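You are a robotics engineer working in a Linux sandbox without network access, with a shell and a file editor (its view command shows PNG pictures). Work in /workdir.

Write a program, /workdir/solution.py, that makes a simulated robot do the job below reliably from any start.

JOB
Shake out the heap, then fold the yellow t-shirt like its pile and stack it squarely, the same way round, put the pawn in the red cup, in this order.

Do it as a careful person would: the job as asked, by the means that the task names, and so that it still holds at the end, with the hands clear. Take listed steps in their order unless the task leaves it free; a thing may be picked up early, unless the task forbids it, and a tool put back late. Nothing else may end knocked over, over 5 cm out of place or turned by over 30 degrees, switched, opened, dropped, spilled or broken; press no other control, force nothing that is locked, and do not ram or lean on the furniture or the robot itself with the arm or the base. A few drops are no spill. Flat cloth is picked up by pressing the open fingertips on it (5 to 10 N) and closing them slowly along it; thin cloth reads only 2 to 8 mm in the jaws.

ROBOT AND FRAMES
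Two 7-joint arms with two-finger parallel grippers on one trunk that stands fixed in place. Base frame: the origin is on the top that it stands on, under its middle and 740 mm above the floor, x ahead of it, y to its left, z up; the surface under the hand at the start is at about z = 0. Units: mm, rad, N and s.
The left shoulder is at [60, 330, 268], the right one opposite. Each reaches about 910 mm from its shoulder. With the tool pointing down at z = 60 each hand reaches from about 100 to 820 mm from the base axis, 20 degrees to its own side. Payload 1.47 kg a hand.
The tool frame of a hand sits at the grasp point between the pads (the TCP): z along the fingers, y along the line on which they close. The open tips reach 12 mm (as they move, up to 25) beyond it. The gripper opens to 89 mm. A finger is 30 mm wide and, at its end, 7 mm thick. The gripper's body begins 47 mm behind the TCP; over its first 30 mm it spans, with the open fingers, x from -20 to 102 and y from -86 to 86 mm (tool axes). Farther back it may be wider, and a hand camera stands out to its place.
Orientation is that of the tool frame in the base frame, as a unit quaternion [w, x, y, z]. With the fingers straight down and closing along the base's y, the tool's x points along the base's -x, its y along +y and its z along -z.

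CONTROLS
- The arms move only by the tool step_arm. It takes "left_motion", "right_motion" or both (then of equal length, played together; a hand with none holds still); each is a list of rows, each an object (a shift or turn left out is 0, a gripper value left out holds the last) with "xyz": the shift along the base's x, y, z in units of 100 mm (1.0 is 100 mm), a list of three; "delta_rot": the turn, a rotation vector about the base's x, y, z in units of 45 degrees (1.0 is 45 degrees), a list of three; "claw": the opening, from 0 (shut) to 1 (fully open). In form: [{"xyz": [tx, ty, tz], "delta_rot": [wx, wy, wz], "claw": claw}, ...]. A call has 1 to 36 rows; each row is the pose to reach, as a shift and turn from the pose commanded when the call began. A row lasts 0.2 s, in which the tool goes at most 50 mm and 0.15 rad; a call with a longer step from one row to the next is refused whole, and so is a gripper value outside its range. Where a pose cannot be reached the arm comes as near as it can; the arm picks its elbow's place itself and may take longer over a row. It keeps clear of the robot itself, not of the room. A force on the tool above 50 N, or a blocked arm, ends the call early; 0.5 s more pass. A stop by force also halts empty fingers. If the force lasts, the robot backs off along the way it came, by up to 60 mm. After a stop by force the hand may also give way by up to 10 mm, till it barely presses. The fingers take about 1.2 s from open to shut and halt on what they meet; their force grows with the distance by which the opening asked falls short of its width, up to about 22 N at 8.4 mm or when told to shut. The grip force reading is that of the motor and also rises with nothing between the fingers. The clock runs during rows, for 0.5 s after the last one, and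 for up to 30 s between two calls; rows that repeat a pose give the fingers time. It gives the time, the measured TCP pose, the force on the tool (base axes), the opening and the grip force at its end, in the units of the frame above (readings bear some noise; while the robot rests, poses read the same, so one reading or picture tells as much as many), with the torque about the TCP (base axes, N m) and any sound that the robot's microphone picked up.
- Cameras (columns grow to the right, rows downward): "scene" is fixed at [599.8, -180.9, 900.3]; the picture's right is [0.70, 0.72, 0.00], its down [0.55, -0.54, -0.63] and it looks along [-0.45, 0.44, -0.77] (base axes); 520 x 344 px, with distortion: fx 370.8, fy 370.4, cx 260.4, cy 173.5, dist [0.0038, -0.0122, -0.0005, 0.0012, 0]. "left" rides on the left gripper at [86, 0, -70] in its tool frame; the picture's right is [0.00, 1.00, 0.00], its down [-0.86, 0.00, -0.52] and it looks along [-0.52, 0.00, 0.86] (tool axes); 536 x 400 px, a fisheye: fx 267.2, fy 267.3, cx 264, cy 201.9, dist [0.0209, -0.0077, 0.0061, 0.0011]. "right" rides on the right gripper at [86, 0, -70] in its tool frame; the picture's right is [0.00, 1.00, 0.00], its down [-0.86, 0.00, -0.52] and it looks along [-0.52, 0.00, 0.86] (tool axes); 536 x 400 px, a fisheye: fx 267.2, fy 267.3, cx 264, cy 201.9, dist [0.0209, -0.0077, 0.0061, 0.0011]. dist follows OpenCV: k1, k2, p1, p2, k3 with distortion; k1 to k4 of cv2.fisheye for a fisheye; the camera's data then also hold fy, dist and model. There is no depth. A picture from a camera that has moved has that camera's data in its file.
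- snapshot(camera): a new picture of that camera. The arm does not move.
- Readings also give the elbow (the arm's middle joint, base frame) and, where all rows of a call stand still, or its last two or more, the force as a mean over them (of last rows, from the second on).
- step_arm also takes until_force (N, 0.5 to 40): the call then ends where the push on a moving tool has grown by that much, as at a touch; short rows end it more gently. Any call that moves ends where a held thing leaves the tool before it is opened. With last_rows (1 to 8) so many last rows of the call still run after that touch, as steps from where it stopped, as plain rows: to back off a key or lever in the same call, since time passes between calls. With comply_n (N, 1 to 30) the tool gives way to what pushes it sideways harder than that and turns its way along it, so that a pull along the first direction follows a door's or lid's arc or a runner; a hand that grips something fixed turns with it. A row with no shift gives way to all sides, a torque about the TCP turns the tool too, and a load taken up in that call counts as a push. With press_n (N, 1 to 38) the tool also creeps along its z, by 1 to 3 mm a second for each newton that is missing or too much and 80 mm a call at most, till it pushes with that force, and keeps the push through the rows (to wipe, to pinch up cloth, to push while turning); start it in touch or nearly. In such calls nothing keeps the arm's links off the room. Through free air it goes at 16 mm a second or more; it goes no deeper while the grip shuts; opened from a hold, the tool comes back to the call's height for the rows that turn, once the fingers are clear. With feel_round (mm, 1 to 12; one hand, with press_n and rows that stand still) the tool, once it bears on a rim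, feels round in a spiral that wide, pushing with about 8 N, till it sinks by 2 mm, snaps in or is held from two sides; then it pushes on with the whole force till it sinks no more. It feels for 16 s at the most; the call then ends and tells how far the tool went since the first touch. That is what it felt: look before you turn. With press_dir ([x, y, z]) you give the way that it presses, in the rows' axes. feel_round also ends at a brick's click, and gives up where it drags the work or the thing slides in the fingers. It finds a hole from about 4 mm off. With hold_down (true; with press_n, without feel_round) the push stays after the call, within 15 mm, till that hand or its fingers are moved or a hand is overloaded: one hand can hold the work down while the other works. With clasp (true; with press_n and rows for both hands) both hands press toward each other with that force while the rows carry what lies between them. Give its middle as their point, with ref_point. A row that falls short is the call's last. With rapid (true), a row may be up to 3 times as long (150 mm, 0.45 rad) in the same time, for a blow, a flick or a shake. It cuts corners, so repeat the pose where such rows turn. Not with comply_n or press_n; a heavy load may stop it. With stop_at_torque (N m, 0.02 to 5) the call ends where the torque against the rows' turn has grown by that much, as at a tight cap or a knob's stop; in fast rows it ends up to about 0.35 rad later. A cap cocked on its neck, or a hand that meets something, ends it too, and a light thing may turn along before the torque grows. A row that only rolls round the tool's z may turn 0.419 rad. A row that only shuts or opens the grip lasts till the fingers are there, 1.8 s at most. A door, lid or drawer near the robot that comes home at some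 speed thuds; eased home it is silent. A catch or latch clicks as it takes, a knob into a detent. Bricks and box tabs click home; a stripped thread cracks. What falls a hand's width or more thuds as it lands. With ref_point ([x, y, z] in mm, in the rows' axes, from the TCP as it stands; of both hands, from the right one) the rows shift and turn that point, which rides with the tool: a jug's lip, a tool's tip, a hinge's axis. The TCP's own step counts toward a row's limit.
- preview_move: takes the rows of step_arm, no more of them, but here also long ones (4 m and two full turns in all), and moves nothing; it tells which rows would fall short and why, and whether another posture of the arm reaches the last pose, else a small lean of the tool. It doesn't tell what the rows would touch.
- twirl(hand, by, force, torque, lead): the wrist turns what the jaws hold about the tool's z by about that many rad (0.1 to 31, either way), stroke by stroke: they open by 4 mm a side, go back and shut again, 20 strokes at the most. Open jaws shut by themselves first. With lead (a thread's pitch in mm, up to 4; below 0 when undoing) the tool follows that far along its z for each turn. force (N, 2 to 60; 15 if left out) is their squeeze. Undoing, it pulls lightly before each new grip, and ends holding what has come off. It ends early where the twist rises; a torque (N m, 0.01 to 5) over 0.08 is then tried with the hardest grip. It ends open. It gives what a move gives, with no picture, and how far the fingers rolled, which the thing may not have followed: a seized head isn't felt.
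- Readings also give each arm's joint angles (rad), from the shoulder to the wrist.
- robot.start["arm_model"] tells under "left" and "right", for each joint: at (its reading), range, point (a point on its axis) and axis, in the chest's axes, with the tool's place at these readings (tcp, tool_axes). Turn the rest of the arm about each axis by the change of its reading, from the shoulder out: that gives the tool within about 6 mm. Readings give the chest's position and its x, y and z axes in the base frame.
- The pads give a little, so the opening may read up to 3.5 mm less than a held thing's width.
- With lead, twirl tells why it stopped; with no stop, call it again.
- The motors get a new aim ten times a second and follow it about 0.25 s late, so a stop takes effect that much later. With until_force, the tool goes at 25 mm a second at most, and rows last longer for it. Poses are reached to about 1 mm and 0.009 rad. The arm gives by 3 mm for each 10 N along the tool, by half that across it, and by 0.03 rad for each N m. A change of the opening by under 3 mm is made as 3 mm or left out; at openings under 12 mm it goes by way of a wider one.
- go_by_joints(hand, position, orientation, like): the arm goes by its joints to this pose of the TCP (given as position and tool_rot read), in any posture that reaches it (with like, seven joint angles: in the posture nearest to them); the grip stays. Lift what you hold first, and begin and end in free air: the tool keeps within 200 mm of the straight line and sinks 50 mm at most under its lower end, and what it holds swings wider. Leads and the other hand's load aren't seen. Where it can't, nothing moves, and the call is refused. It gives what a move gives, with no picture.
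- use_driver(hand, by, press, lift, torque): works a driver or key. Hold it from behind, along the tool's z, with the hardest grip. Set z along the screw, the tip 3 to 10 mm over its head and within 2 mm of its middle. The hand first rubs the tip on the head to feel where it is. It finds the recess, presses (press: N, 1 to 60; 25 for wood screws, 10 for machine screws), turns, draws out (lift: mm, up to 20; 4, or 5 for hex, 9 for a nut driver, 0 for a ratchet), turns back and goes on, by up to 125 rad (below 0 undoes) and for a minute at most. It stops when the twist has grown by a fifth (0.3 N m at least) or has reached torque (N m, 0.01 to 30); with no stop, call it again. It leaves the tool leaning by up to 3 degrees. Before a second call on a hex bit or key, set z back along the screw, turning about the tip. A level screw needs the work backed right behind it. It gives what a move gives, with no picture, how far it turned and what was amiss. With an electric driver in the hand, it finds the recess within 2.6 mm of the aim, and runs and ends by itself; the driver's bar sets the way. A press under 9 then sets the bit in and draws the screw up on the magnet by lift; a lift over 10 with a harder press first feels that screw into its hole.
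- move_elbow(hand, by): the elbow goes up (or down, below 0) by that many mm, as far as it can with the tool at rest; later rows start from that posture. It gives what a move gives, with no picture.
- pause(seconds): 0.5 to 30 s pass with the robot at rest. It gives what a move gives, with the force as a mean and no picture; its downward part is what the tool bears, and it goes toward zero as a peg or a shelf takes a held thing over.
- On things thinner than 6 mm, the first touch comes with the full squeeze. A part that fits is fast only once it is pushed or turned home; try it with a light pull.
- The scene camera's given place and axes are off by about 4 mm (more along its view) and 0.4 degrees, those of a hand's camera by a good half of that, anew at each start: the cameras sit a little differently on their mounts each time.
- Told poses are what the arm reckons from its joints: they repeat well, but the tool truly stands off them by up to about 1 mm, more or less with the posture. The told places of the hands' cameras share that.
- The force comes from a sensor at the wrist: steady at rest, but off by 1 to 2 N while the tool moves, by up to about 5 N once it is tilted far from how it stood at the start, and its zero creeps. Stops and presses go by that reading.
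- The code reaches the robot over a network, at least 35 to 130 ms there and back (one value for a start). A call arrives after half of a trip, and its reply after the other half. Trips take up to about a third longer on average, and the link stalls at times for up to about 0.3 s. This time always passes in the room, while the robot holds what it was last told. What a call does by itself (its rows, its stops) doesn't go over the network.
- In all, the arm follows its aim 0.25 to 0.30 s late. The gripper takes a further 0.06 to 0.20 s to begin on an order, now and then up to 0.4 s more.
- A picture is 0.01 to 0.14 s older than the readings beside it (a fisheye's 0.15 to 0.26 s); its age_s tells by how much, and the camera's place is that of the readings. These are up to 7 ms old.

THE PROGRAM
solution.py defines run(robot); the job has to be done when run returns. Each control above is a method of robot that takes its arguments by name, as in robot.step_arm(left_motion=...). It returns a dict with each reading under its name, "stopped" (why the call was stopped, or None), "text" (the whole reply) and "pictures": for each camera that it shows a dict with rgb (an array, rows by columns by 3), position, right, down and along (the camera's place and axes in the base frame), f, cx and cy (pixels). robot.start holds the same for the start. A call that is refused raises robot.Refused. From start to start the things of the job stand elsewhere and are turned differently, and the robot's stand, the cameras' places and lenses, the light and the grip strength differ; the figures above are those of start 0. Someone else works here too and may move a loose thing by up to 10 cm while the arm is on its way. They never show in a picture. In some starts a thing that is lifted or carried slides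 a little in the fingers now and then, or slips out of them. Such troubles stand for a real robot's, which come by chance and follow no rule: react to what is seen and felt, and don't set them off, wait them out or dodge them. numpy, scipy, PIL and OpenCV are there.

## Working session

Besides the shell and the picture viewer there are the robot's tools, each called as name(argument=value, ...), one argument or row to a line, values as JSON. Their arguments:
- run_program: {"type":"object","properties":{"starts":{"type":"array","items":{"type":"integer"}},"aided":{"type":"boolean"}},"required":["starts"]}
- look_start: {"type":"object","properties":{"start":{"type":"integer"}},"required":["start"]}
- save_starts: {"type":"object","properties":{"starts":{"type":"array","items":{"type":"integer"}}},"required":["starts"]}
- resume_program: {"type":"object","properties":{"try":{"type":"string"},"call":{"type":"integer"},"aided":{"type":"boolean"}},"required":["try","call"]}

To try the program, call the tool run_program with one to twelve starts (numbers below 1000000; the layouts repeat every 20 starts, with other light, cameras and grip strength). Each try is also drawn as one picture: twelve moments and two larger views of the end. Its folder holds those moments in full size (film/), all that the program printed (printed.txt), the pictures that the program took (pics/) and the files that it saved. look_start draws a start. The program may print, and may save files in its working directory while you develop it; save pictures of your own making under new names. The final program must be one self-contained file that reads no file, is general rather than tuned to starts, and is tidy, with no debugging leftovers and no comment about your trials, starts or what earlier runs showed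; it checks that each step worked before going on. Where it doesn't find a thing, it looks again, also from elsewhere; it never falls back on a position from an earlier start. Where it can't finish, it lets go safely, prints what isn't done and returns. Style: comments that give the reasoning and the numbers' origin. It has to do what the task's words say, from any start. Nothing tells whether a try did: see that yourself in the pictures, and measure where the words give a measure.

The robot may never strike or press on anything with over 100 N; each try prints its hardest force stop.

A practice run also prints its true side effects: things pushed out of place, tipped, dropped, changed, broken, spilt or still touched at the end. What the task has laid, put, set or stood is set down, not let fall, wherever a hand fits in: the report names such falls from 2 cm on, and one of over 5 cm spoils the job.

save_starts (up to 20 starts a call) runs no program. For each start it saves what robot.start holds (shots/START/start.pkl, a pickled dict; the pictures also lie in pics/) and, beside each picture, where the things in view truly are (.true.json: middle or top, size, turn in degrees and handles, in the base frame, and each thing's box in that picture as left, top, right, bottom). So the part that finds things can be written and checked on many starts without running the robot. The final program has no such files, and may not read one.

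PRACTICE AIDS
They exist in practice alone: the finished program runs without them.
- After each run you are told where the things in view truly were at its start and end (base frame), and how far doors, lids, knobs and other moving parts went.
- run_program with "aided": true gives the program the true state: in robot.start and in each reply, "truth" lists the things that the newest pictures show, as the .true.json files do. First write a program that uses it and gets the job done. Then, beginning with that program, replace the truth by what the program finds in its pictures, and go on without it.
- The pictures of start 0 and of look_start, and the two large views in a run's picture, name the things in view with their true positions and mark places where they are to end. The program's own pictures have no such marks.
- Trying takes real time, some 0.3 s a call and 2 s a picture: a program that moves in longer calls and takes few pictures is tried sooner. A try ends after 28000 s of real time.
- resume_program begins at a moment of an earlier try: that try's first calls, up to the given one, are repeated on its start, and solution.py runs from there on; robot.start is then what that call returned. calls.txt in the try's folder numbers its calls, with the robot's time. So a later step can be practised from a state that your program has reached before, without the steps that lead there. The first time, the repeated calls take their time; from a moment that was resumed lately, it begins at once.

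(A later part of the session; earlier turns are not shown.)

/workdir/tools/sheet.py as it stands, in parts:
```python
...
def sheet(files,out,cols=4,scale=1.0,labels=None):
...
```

View /workdir/view/a.png

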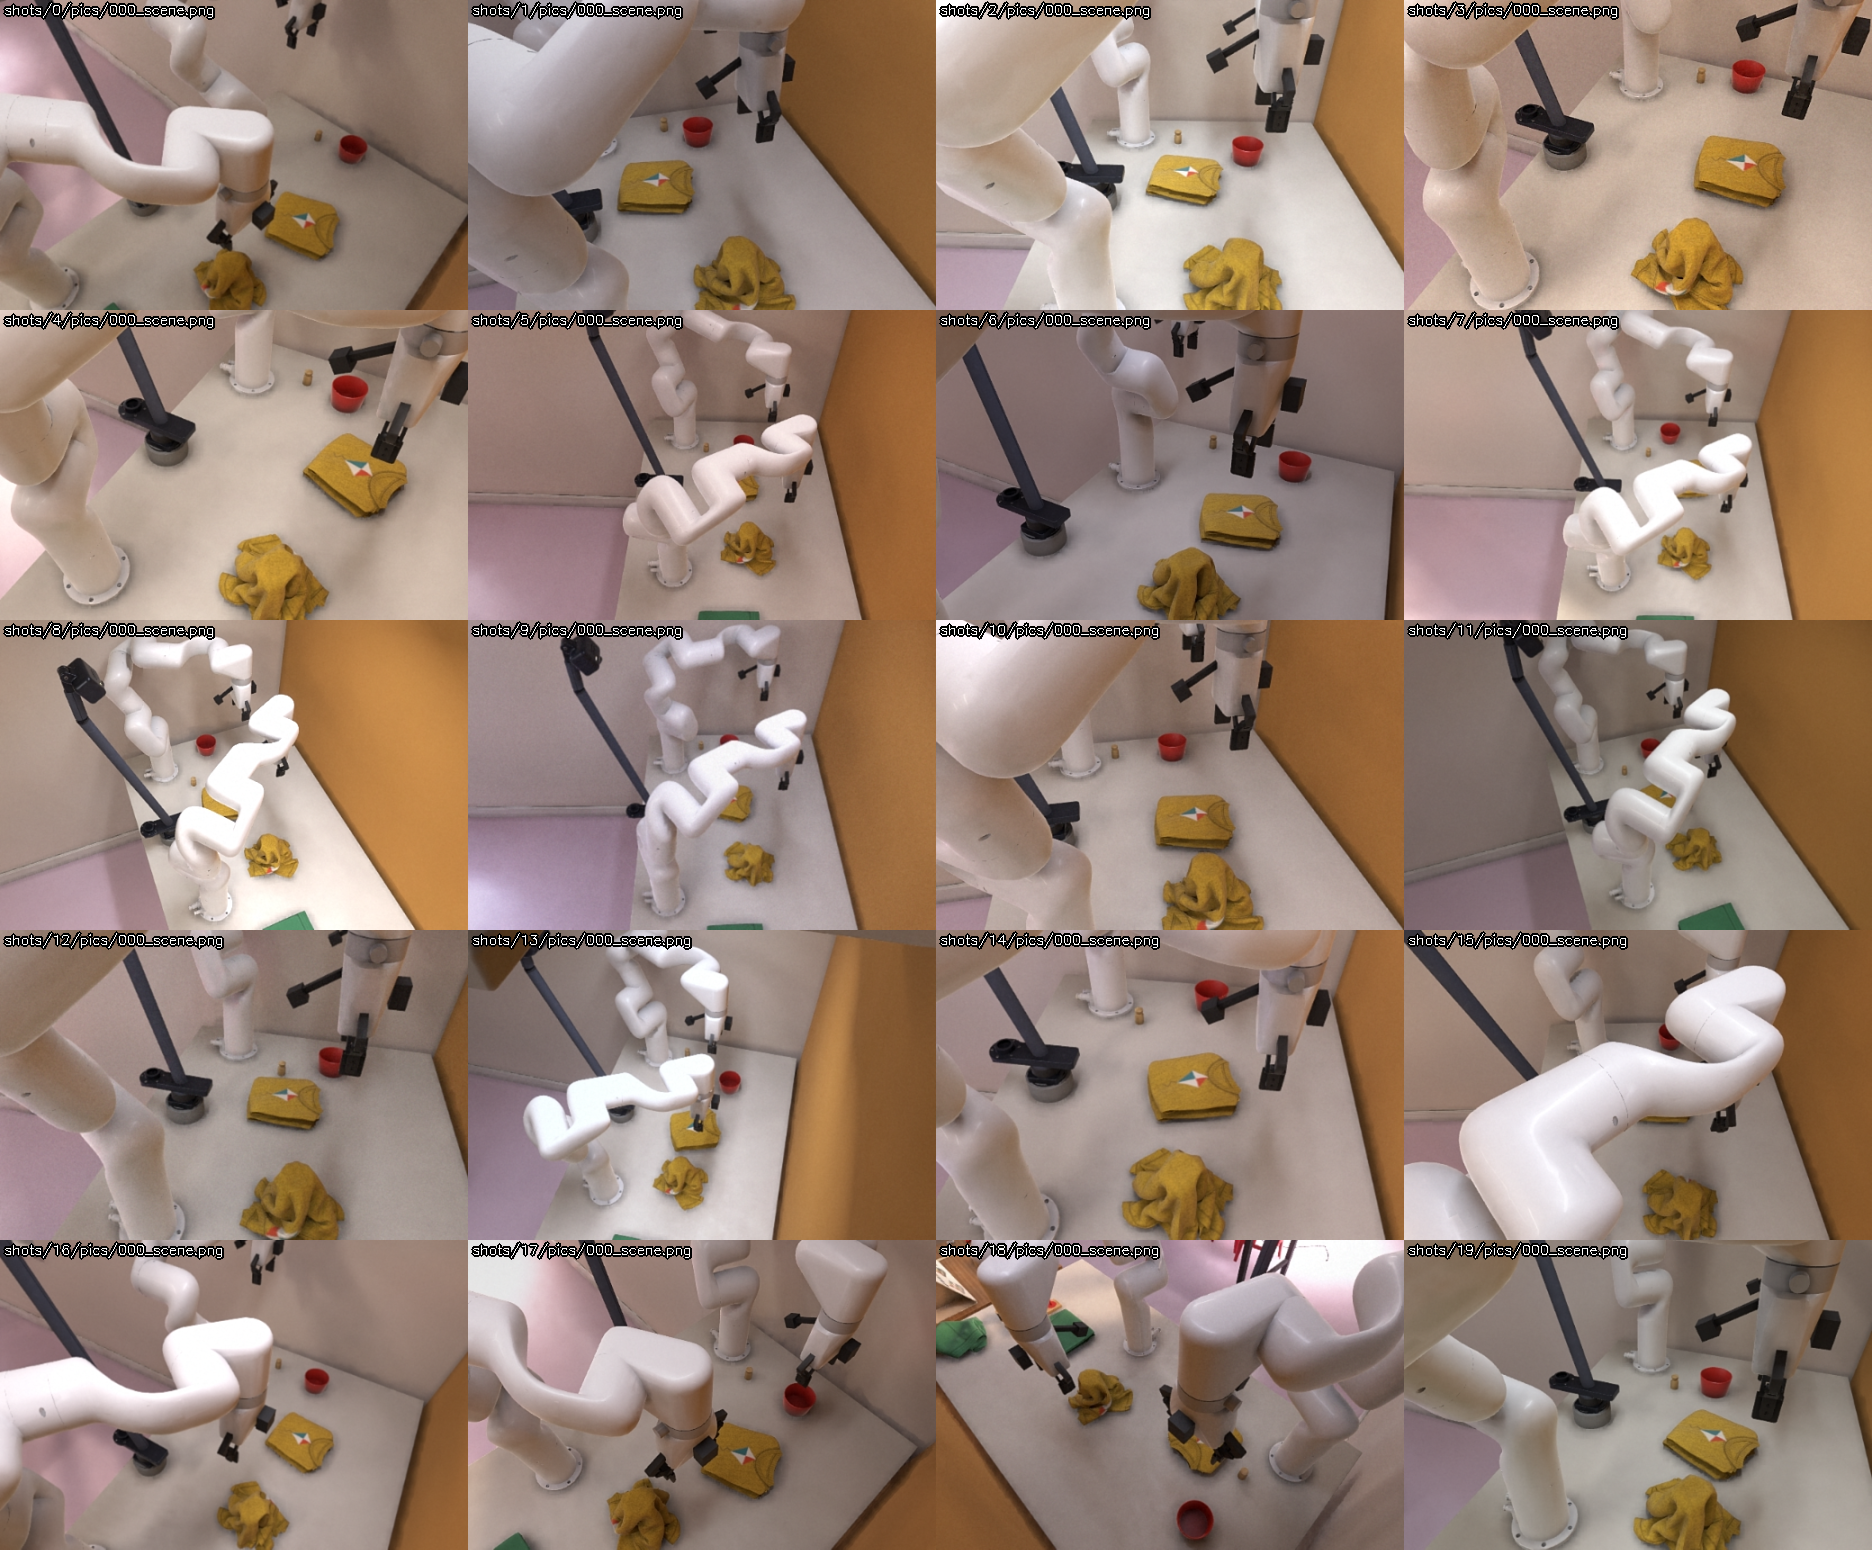

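View /workdir/view/b.png

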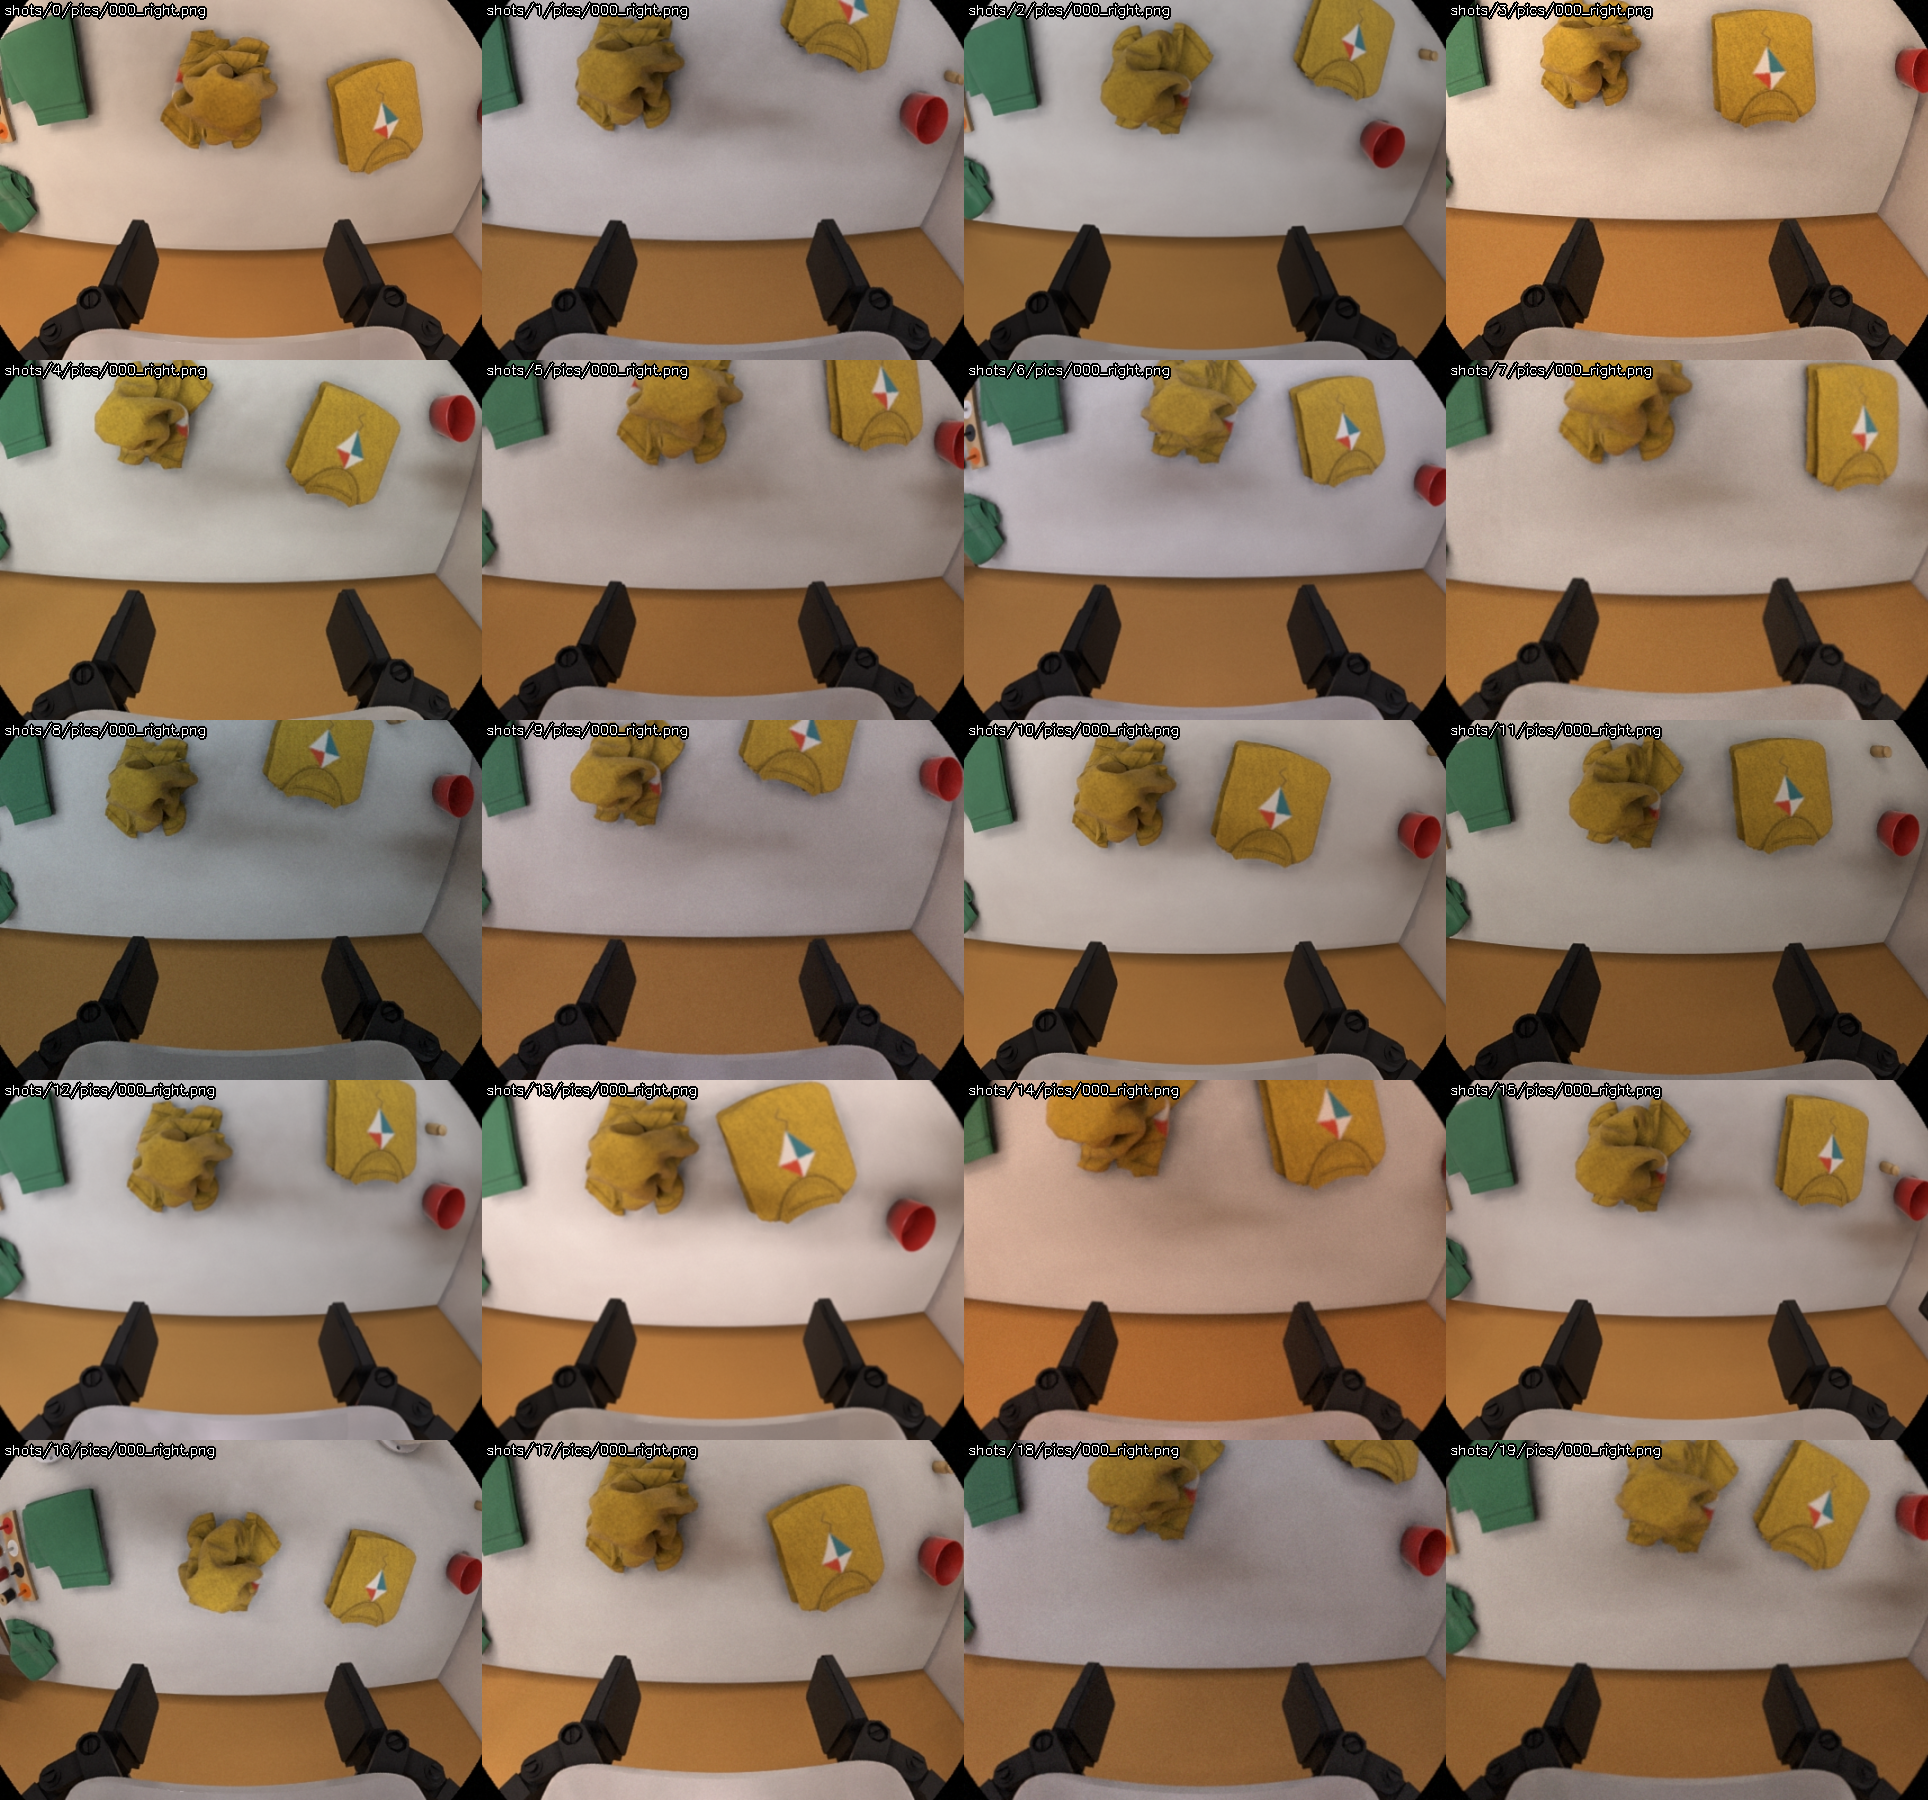

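```bash
cd /workdir; cat > tools/tab.py <<'E'
import json,pickle,glob
for s in range(20):
    T={}
    for c in ('scene','right','left'):
        k=0
        for t in json.load(open(f'shots/{s}/pics/000_{c}.true.json'))['things']:
            T[t['name']+(str(round(t['centre'][2]/20+.01)) if 'folded' in t['name'] else '')]=t
    d=pickle.load(open(f'shots/{s}/start.pkl','rb'))
    y=T['yellow t-shirt']
    print(s,'heap',y['centre'],y['top_z'],'neck',y['neck'],'oc',y['own_corners'])
    print('    ',[(k[:6],t['centre'],t.get('yaw')) for k,t in T.items() if k!='yellow t-shirt'])
    print('    L',d['left_position'],'R',d['right_position'],d['chest position'],'scene',d['pictures']['scene']['position'],d['pictures']['scene']['f'],d['pictures']['scene']['rgb'].shape)
E
python3 tools/tab.py
```

```text
0 heap [369.0, 13.0, 35.0] 121.0 neck [273.0, -24.0, 8.0] oc [[468.0, 31.0, 2.0], [381.0, 50.0, 2.0], [291.0, 76.0, 6.0], [407.0, -79.0, 1.0]]
     [('pawn', [217.0, 608.0, 23.0], -74.0), ('red cu', [342.0, 625.0, 29.0], -106.0), ('folded', [399.0, 292.0, 30.0], -66.0), ('folded', [396.0, 287.0, 10.0], -69.0)]
    L [66.2, 623.8, 341.1] R [390.0, 39.7, 317.5] [0.1, 0.0, 268.0] scene [ 599.8 -180.9  900.3] 370.8 (344, 520, 3)
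1 heap [319.0, -237.0, 35.0] 121.0 neck [223.0, -274.0, 8.0] oc [[418.0, -219.0, 2.0], [331.0, -200.0, 2.0], [241.0, -174.0, 6.0], [357.0, -329.0, 1.0]]
     [('pawn', [277.0, 366.0, 23.0], -62.0), ('red cu', [367.0, 284.0, 29.0], -105.0), ('folded', [211.0, 98.0, 30.0], -102.0), ('folded', [202.0, 92.0, 10.0], -104.0)]
    L [383.0, 260.8, 374.8] R [379.3, -94.8, 310.5] [-0.1, -0.1, 268.2] scene [ 140.7 -641.6  693. ] 419.8 (344, 520, 3)
2 heap [321.0, -243.0, 35.0] 121.0 neck [417.0, -206.0, 8.0] oc [[222.0, -261.0, 2.0], [309.0, -280.0, 2.0], [399.0, -306.0, 6.0], [283.0, -151.0, 1.0]]
     [('pawn', [201.0, 314.0, 23.0], -117.0), ('red cu', [409.0, 218.0, 29.0], -91.0), ('folded', [230.0, 102.0, 30.0], -100.0), ('folded', [222.0, 96.0, 10.0], -103.0)]
    L [414.8, 204.5, 311.2] R [356.8, -162.6, 351.6] [-0.1, -0.2, 267.9] scene [ 214.5 -686.3  603.7] 395.8 (344, 520, 3)
3 heap [369.0, -187.0, 35.0] 121.0 neck [273.0, -224.0, 8.0] oc [[468.0, -169.0, 2.0], [381.0, -150.0, 2.0], [291.0, -124.0, 6.0], [407.0, -279.0, 1.0]]
     [('pawn', [210.0, 421.0, 23.0], -114.0), ('red cu', [336.0, 450.0, 29.0], -84.0), ('folded', [402.0, 108.0, 30.0], -81.0), ('folded', [397.0, 104.0, 10.0], -84.0)]
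    L [415.6, 448.2, 376.5] R [461.8, -26.8, 344.0] [-0.0, -0.0, 268.1] scene [ 441.8 -584.4  719. ] 463.2 (344, 520, 3)
4 heap [371.0, -193.0, 35.0] 121.0 neck [467.0, -156.0, 8.0] oc [[272.0, -211.0, 2.0], [359.0, -230.0, 2.0], [449.0, -256.0, 6.0], [333.0, -101.0, 1.0]]
     [('pawn', [201.0, 392.0, 23.0], -56.0), ('red cu', [322.0, 367.0, 29.0], -107.0), ('folded', [428.0, 140.0, 30.0], -105.0), ('folded', [418.0, 134.0, 10.0], -108.0)]
    L [432.6, 313.8, 278.2] R [459.7, -48.6, 350.3] [-0.1, 0.1, 267.8] scene [ 458.  -507.   769.4] 463.2 (344, 520, 3)
5 heap [319.0, -237.0, 35.0] 121.0 neck [223.0, -274.0, 8.0] oc [[418.0, -219.0, 2.0], [331.0, -200.0, 2.0], [241.0, -174.0, 6.0], [357.0, -329.0, 1.0]]
     [('pawn', [157.0, 268.0, 23.0], -67.0), ('red cu', [321.0, 273.0, 29.0], -110.0), ('folded', [274.0, 69.0, 30.0], -75.0), ('folded', [270.0, 64.0, 10.0], -78.0)]
    L [406.7, 221.6, 278.8] R [424.3, -184.2, 301.8] [0.0, 0.0, 268.0] scene [  168.3 -1046.7  1328. ] 463.2 (344, 520, 3)
6 heap [371.0, 7.0, 35.0] 121.0 neck [467.0, 44.0, 8.0] oc [[272.0, -11.0, 2.0], [359.0, -30.0, 2.0], [449.0, -56.0, 6.0], [333.0, 99.0, 1.0]]
     [('pawn', [183.0, 604.0, 23.0], -109.0), ('red cu', [457.0, 555.0, 29.0], -122.0), ('folded', [391.0, 278.0, 30.0], -68.0), ('folded', [387.0, 273.0, 10.0], -71.0)]
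    L [66.2, 623.6, 310.7] R [462.3, 24.3, 357.4] [-0.2, -0.0, 268.1] scene [ 585.2 -485.7  655. ] 440.5 (344, 520, 3)
7 heap [319.0, -237.0, 35.0] 121.0 neck [223.0, -274.0, 8.0] oc [[418.0, -219.0, 2.0], [331.0, -200.0, 2.0], [241.0, -174.0, 6.0], [357.0, -329.0, 1.0]]
     [('pawn', [175.0, 244.0, 23.0], -78.0), ('red cu', [272.0, 350.0, 29.0], -122.0), ('folded', [345.0, 107.0, 30.0], -78.0), ('folded', [340.0, 103.0, 10.0], -80.0)]
    L [415.1, 205.5, 297.2] R [433.3, -162.2, 271.0] [0.0, -0.1, 268.0] scene [ 174.4 -963.8 1426.8] 463.2 (344, 520, 3)
8 heap [319.0, -237.0, 35.0] 121.0 neck [223.0, -274.0, 8.0] oc [[418.0, -219.0, 2.0], [331.0, -200.0, 2.0], [241.0, -174.0, 6.0], [357.0, -329.0, 1.0]]
     [('pawn', [161.0, 214.0, 23.0], -65.0), ('red cu', [281.0, 384.0, 29.0], -64.0), ('folded', [257.0, 69.0, 30.0], -99.0), ('folded', [249.0, 62.0, 10.0], -102.0)]
    L [392.4, 245.6, 339.3] R [384.3, -76.4, 375.9] [-0.0, -0.1, 268.2] scene [ -87.1 -869.1 1479.3] 463.2 (344, 520, 3)
9 heap [371.0, -193.0, 35.0] 121.0 neck [467.0, -156.0, 8.0] oc [[272.0, -211.0, 2.0], [359.0, -230.0, 2.0], [449.0, -256.0, 6.0], [333.0, -101.0, 1.0]]
     [('pawn', [186.0, 430.0, 23.0], -53.0), ('red cu', [319.0, 421.0, 29.0], -99.0), ('folded', [308.0, 105.0, 30.0], -103.0), ('folded', [298.0, 99.0, 10.0], -106.0)]
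    L [442.3, 419.2, 357.8] R [461.5, -34.5, 355.0] [0.1, 0.0, 268.0] scene [ 184.1 -945.8 1477. ] 463.2 (344, 520, 3)
10 heap [319.0, -237.0, 35.0] 121.0 neck [223.0, -274.0, 8.0] oc [[418.0, -219.0, 2.0], [331.0, -200.0, 2.0], [241.0, -174.0, 6.0], [357.0, -329.0, 1.0]]
     [('pawn', [170.0, 366.0, 23.0], -97.0), ('red cu', [354.0, 343.0, 29.0], -96.0), ('folded', [350.0, 10.0, 30.0], -99.0), ('folded', [342.0, 4.0, 10.0], -101.0)]
    L [388.7, 251.2, 367.9] R [376.5, -108.9, 337.2] [-0.1, 0.1, 267.9] scene [ 158.6 -681.   671.7] 418.3 (344, 520, 3)
11 heap [321.0, -243.0, 35.0] 121.0 neck [417.0, -206.0, 8.0] oc [[222.0, -261.0, 2.0], [309.0, -280.0, 2.0], [399.0, -306.0, 6.0], [283.0, -151.0, 1.0]]
     [('pawn', [194.0, 232.0, 23.0], -128.0), ('red cu', [344.0, 313.0, 29.0], -59.0), ('folded', [316.0, 35.0, 30.0], -76.0), ('folded', [312.0, 30.0, 10.0], -79.0)]
    L [399.1, 233.8, 309.6] R [366.7, -137.4, 352.1] [0.1, 0.1, 268.0] scene [-167.6 -998.1 1335.5] 463.2 (344, 520, 3)
12 heap [319.0, -237.0, 35.0] 121.0 neck [223.0, -274.0, 8.0] oc [[418.0, -219.0, 2.0], [331.0, -200.0, 2.0], [241.0, -174.0, 6.0], [357.0, -329.0, 1.0]]
     [('pawn', [220.0, 234.0, 23.0], -55.0), ('red cu', [367.0, 291.0, 29.0], -116.0), ('folded', [254.0, 98.0, 30.0], -82.0), ('folded', [249.0, 93.0, 10.0], -85.0)]
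    L [406.1, 222.1, 326.8] R [365.9, -139.7, 341.3] [0.1, 0.1, 267.9] scene [ 315.2 -635.   644.3] 388.6 (344, 520, 3)
13 heap [319.0, -237.0, 35.0] 121.0 neck [223.0, -274.0, 8.0] oc [[418.0, -219.0, 2.0], [331.0, -200.0, 2.0], [241.0, -174.0, 6.0], [357.0, -329.0, 1.0]]
     [('pawn', [186.0, 369.0, 23.0], -70.0), ('red cu', [410.0, 235.0, 29.0], -85.0), ('folded', [319.0, -10.0, 30.0], -64.0), ('folded', [316.0, -17.0, 10.0], -67.0)]
    L [352.3, 170.3, 351.9] R [372.8, -119.0, 298.1] [-0.0, 0.1, 268.0] scene [ 547.4 -835.6 1472.4] 463.2 (344, 520, 3)
14 heap [321.0, -243.0, 35.0] 121.0 neck [417.0, -206.0, 8.0] oc [[222.0, -261.0, 2.0], [309.0, -280.0, 2.0], [399.0, -306.0, 6.0], [283.0, -151.0, 1.0]]
     [('pawn', [154.0, 262.0, 23.0], -61.0), ('red cu', [336.0, 358.0, 29.0], -69.0), ('folded', [321.0, 35.0, 30.0], -70.0), ('folded', [317.0, 31.0, 10.0], -73.0)]
    L [388.4, 251.5, 344.3] R [441.6, -138.1, 267.8] [0.1, -0.0, 267.9] scene [ 353.9 -616.7  699. ] 463.2 (344, 520, 3)
15 heap [321.0, -243.0, 35.0] 121.0 neck [417.0, -206.0, 8.0] oc [[222.0, -261.0, 2.0], [309.0, -280.0, 2.0], [399.0, -306.0, 6.0], [283.0, -151.0, 1.0]]
     [('pawn', [294.0, 263.0, 23.0], -55.0), ('red cu', [340.0, 356.0, 29.0], -99.0), ('folded', [296.0, 102.0, 30.0], -87.0), ('folded', [291.0, 95.0, 10.0], -90.0)]
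    L [418.9, 197.2, 279.9] R [362.2, -148.7, 342.7] [0.1, 0.1, 268.1] scene [ 208.7 -490.5  866.4] 358.8 (344, 520, 3)
16 heap [371.0, 7.0, 35.0] 121.0 neck [467.0, 44.0, 8.0] oc [[272.0, -11.0, 2.0], [359.0, -30.0, 2.0], [449.0, -56.0, 6.0], [333.0, 99.0, 1.0]]
     [('pawn', [173.0, 604.0, 23.0], -95.0), ('red cu', [342.0, 578.0, 29.0], -69.0), ('folded', [396.0, 312.0, 30.0], -97.0)]
    L [66.8, 624.1, 375.7] R [318.8, 33.5, 366.2] [0.2, 0.0, 267.9] scene [ 471.4 -261.7  911.5] 339.0 (344, 520, 3)
17 heap [319.0, -237.0, 35.0] 121.0 neck [223.0, -274.0, 8.0] oc [[418.0, -219.0, 2.0], [331.0, -200.0, 2.0], [241.0, -174.0, 6.0], [357.0, -329.0, 1.0]]
     [('pawn', [184.0, 282.0, 23.0], -122.0), ('red cu', [357.0, 314.0, 29.0], -74.0), ('folded', [376.0, 67.0, 30.0], -63.0), ('folded', [373.0, 60.0, 10.0], -66.0)]
    L [393.0, 244.4, 279.0] R [374.1, -114.8, 302.2] [0.0, 0.2, 268.0] scene [ 570.6 -253.6  876.6] 371.7 (344, 520, 3)
18 heap [321.0, -243.0, 35.0] 121.0 neck [417.0, -206.0, 8.0] oc [[222.0, -261.0, 2.0], [309.0, -280.0, 2.0], [399.0, -306.0, 6.0], [283.0, -151.0, 1.0]]
     [('pawn', [196.0, 256.0, 23.0], -109.0), ('red cu', [388.0, 244.0, 29.0], -120.0), ('folded', [192.0, 108.0, 30.0], -94.0), ('folded', [186.0, 102.0, 10.0], -97.0)]
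    L [346.4, 182.1, 370.8] R [429.1, -172.5, 299.5] [-0.1, -0.0, 268.0] scene [546.  315.5 857.2] 336.5 (344, 520, 3)
19 heap [321.0, -243.0, 35.0] 121.0 neck [417.0, -206.0, 8.0] oc [[222.0, -261.0, 2.0], [309.0, -280.0, 2.0], [399.0, -306.0, 6.0], [283.0, -151.0, 1.0]]
     [('pawn', [171.0, 217.0, 23.0], -120.0), ('red cu', [288.0, 240.0, 29.0], -97.0), ('folded', [330.0, -2.0, 30.0], -109.0), ('folded', [318.0, -8.0, 10.0], -112.0)]
    L [441.1, 138.8, 272.1] R [405.2, -223.3, 321.8] [0.0, -0.0, 267.8] scene [ 371.  -654.9  591.7] 387.8 (344, 520, 3)
```

look_start(
  start=1,
)

```text
time_s: 0.0
left_position: [383.0, 260.8, 374.8]
left_tool_rot: [-0.001, 0.0, 1.0, -0.001]
left_contact_force: [0.0, 0.0, 0.0]
left_wrist_torque: [0.0, 0.0, 0.0]
left_opening: 88.9
left_gripper_force: 0.0
left_joint angles: [0.316, -0.485, -0.077, 2.077, -0.033, 1.55, -2.892]
left_elbow: [-24.9, 362.0, 551.9]
right_position: [379.3, -94.8, 310.5]
right_tool_rot: [0.0, -0.001, 1.0, 0.0]
right_contact_force: [0.0, 0.0, 0.0]
right_wrist_torque: [0.0, 0.0, 0.0]
right_opening: 88.9
right_gripper_force: 0.0
right_joint angles: [0.805, -0.283, -0.148, 2.091, -0.042, 1.33, -2.471]
right_elbow: [42.9, -358.0, 564.0]
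chest position: [-0.1, -0.1, 268.2]
chest axes: [[1.0, -0.0002, 0.0], [0.0002, 1.0, 0.0], [0.0, 0.0, 1.0]]
pictures: runs/002_start1/pics/000_scene.png, runs/002_start1/pics/000_right.png, runs/002_start1/pics/000_left.png
```

```bash
cd /workdir; cat > tools/geo.py <<'E'
import json,cv2,numpy as np
def load(fn):
    p=json.load(open(fn[:-4]+'.json'));p={k:(np.array(v) if isinstance(v,list) else v) for k,v in p.items()}
    p['rgb']=cv2.imread(fn)[:,:,::-1].copy();return p
def project(p,X):
    X=np.asarray(X,float);d=X-p['position']
    x,y,z=d@p['right'],d@p['down'],d@p['along']
    k=p['dist']
    if p['model']=='fisheye':
        r=np.hypot(x,y)+1e-9;t=np.arctan2(r,z);t2=t*t
        s=t*(1+t2*(k[0]+t2*(k[1]+t2*(k[2]+t2*k[3]))))/r
        u,v=x*s,y*s;ok=t<1.25
    else:
        zz=np.maximum(z,1e-3);a,b=x/zz,y/zz;r2=a*a+b*b;g=1+r2*(k[0]+r2*(k[1]+r2*k[4]))
        u=a*g+2*k[2]*a*b+k[3]*(r2+2*a*a);v=b*g+k[2]*(r2+2*b*b)+2*k[3]*a*b;ok=(z>0)&(r2<2)
    return np.stack([np.where(ok,p['f']*u+p['cx'],-1e3),np.where(ok,p['fy']*v+p['cy'],-1e3)],-1)
def ortho(p,x0=-100,x1=900,y0=-800,y1=800,res=2,z=0):
    # up = +x, left = +y
    xs=np.arange(x1,x0,-res);ys=np.arange(y1,y0,-res)
    X,Y=np.meshgrid(xs,ys,indexing='ij')
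    uv=project(p,np.stack([X,Y,np.full(X.shape,z)],-1)).astype(np.float32)
    return cv2.remap(p['rgb'],uv[...,0],uv[...,1],cv2.INTER_CUBIC)
def grid(im,x0=-100,x1=900,y0=-800,y1=800,res=2,step=100):
    im=im.copy()
    for x in range(int(np.ceil(x0/step)*step),x1+1,step):
        for y in range(int(np.ceil(y0/step)*step),y1+1,step):
            c=(int((y1-y)/res),int((x1-x)/res));cv2.drawMarker(im,c,(0,0,255),cv2.MARKER_CROSS,5)
        cv2.putText(im,str(x),(0,int((x1-x)/res)+4),0,0.35,(0,0,255))
    for y in range(int(np.ceil(y0/step)*step),y1+1,step): cv2.putText(im,str(y),(int((y1-y)/res)-10,10),0,0.35,(0,0,255))
    return im
E
cat > /tmp/o.py <<'E'
import sys;sys.path.insert(0,'tools')
from geo import *;from sheet import sheet
ims=[]
for s,c in((0,'right'),(0,'left'),(1,'right'),(18,'scene'),(3,'right'),(13,'scene')):
    p=load(f'shots/{s}/pics/000_{c}.png');ims.append(grid(ortho(p,-200,900,-1000,800),-200,900,-1000,800)[:,:,::-1].copy())
sheet(ims,'view/a.png',2,1.0)
E
python3 /tmp/o.py
```

```text
(no output)
```

View /workdir/view/a.png

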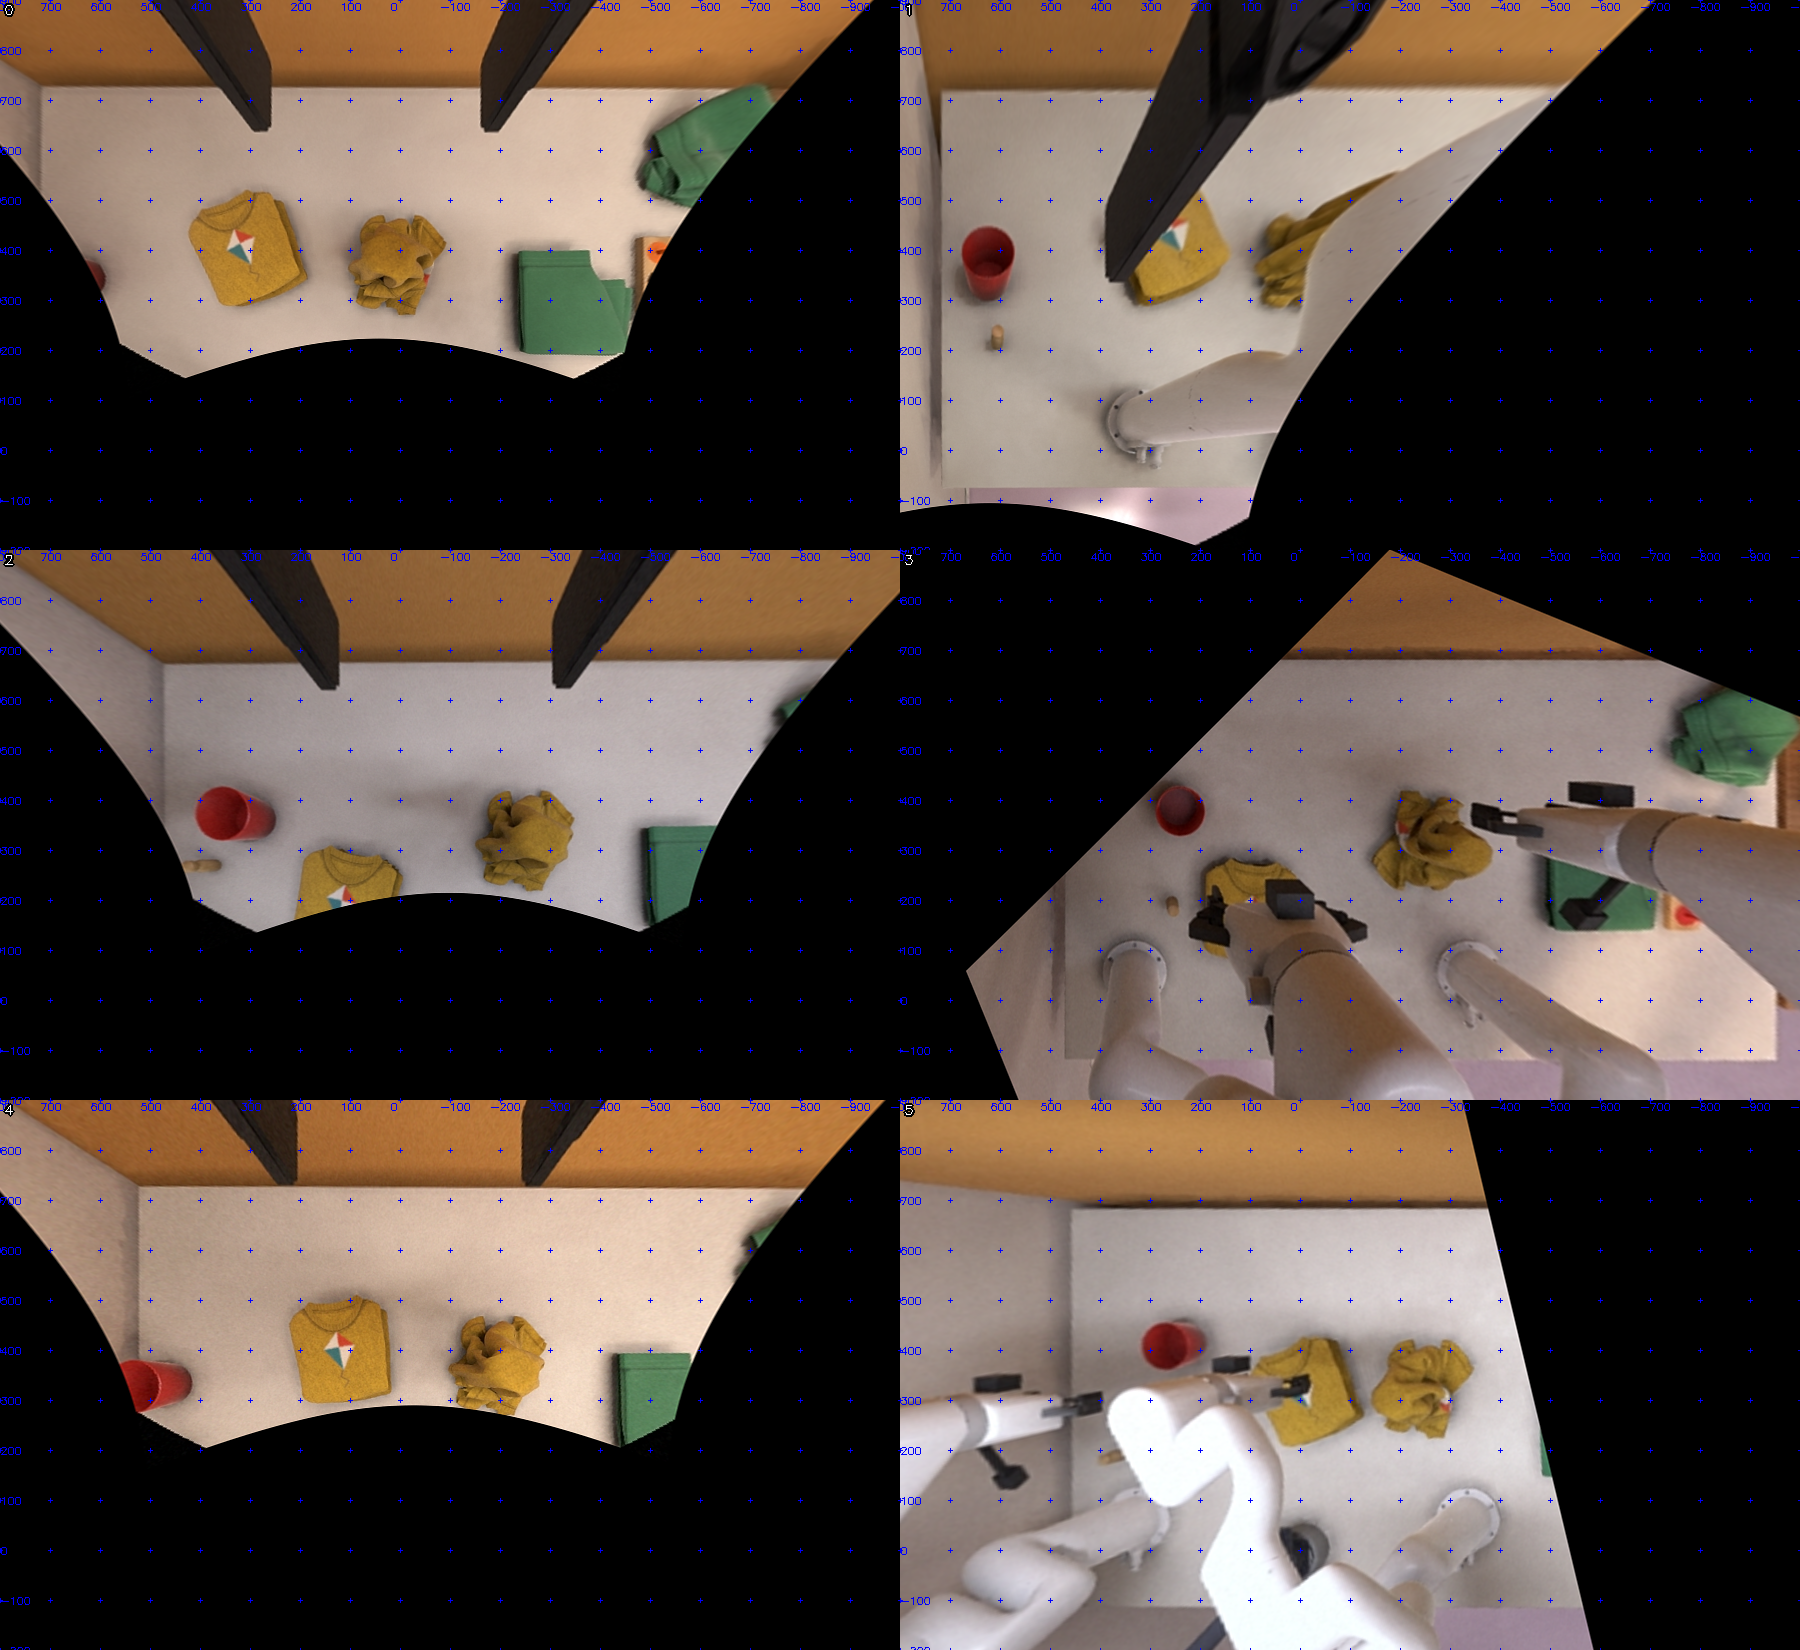

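```bash
cd /workdir; mkdir -p dev; cat > dev/lib0.py <<'E'
import time, json, pickle
import numpy as np, cv2
from scipy.spatial.transform import Rotation as Rot
HANDS=('left','right')
def down(yaw=0.0,pitch=0.0,roll=0.0):
    """fingers down; yaw deg about z; pitch>0 tips the fingers toward the camera's far side (+x at yaw 0)"""
    return Rot.from_euler('z',yaw,degrees=True)*Rot.from_euler('x',roll,degrees=True)*Rot.from_euler('y',180-pitch,degrees=True)
class Bot:
    def __init__(s,robot):
        s.r=robot;s.last=robot.start;s.t0=time.time();s.n=0
        s.cmd={h:s.pose(h) for h in HANDS}
    def pose(s,h):
        w,x,y,z=s.last[h+'_tool_rot'];return np.array(s.last[h+'_position'],float),Rot.from_quat([x,y,z,w])
    def log(s,tag=''):
        l=s.last
        print(f"[{s.n}] t={l['time_s']:.1f} real={time.time()-s.t0:.0f} {tag} stop={l['stopped']}",*[f"{h[0].upper()} {l[h+'_position']} F{l[h+'_contact_force']} o={l[h+'_opening']} g={l[h+'_gripper_force']}" for h in HANDS],flush=True)
    def play(s,paths,tag='',**kw):
        """paths: hand -> list of (pos,rot,claw)"""
        n=max(len(p) for p in paths.values())
        for a in range(0,n,36):
            args={}
            for h,p in paths.items():
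                p0,r0=s.cmd[h];rows=[]
                for i in range(a,min(n,a+36)):
                    pos,rot,claw=p[min(i,len(p)-1)]
                    row={'xyz':((pos-p0)/100).tolist(),'delta_rot':((rot*r0.inv()).as_rotvec()/(np.pi/4)).tolist()}
                    if claw is not None: row['claw']=float(claw)
                    rows.append(row)
                args[h+'_motion']=rows;s.cmd[h]=(pos,rot)
            s.last=s.r.step_arm(**args,**kw);s.n+=1
            if s.last['stopped'] or 'press_n' in kw:
                for h in paths: s.cmd[h]=s.pose(h)
            s.log(tag)
            if s.last['stopped']: break
        return s.last
    def go(s,step=45,turn=0.14,hold=0,tag='',opts={},**goals):
        """goals: hand=(pos,rot,claw) or list of them (waypoints, same count for both hands)"""
        goals={h:(g if isinstance(g,list) else [g]) for h,g in goals.items()}
        cur={h:s.cmd[h] for h in goals};paths={h:[] for h in goals}
        for k in range(max(len(g) for g in goals.values())):
            seg={};n=1
            for h,g in goals.items():
                pos,rot,claw=(tuple(g[min(k,len(g)-1)])+(None,None))[:3]
                pos=cur[h][0] if pos is None else np.array(pos,float);rot=cur[h][1] if rot is None else rot
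                v=(rot*cur[h][1].inv()).as_rotvec();seg[h]=(pos,v,claw)
                n=max(n,int(np.ceil(np.linalg.norm(pos-cur[h][0])/step)),int(np.ceil(np.linalg.norm(v)/turn)))
            for h,(pos,v,claw) in seg.items():
                p0,r0=cur[h]
                paths[h]+=[(p0+(pos-p0)*i/n,Rot.from_rotvec(v*i/n)*r0,claw) for i in range(1,n+1)]
                cur[h]=paths[h][-1][:2]
        for h in paths: paths[h]+=[paths[h][-1]]*hold
        return s.play(paths,tag,**opts)
    def snap(s,c):
        r=s.r.snapshot(camera=c);s.n+=1
        for t in r.get('truth',[]) if isinstance(r.get('truth'),list) else []:
            if t['name']=='yellow t-shirt': print('   truth',{k:v for k,v in t.items() if k not in('name','box')})
        print(f'[{s.n}] snap',c,f'real={time.time()-s.t0:.0f}',flush=True)
        return r['pictures'][c]
E
cat > dev/e1.py <<'E'
def run(robot):
    b=Bot(robot)
    print(robot.start.get('truth'))
    heap=[t for t in robot.start['truth'] if t['name']=='yellow t-shirt'][0]
    x,y,_=heap['centre']
    r=b.go(right=([x,y,300],down(0,-25)),left=([300,330,400],down(0,-25)))
    print(r['text'],r.keys(),r['pictures'].keys())
    b.snap('right');b.snap('left')
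    b.go(right=[([x,y,150],down()),([x,y,50],down())])
    b.snap('right')
    r=b.go(right=(None,None,0),hold=2);print(r['text'])
    b.go(right=([x,y,500],None))
    b.snap('scene')
    b.go(left=([300,y+380,350],down(-90,40)))
    b.snap('left');b.snap('right')
    b.last=robot.pause(seconds=2);b.log('pause')
E
cat dev/lib0.py dev/e1.py > solution.py
```

```text
(no output)
```

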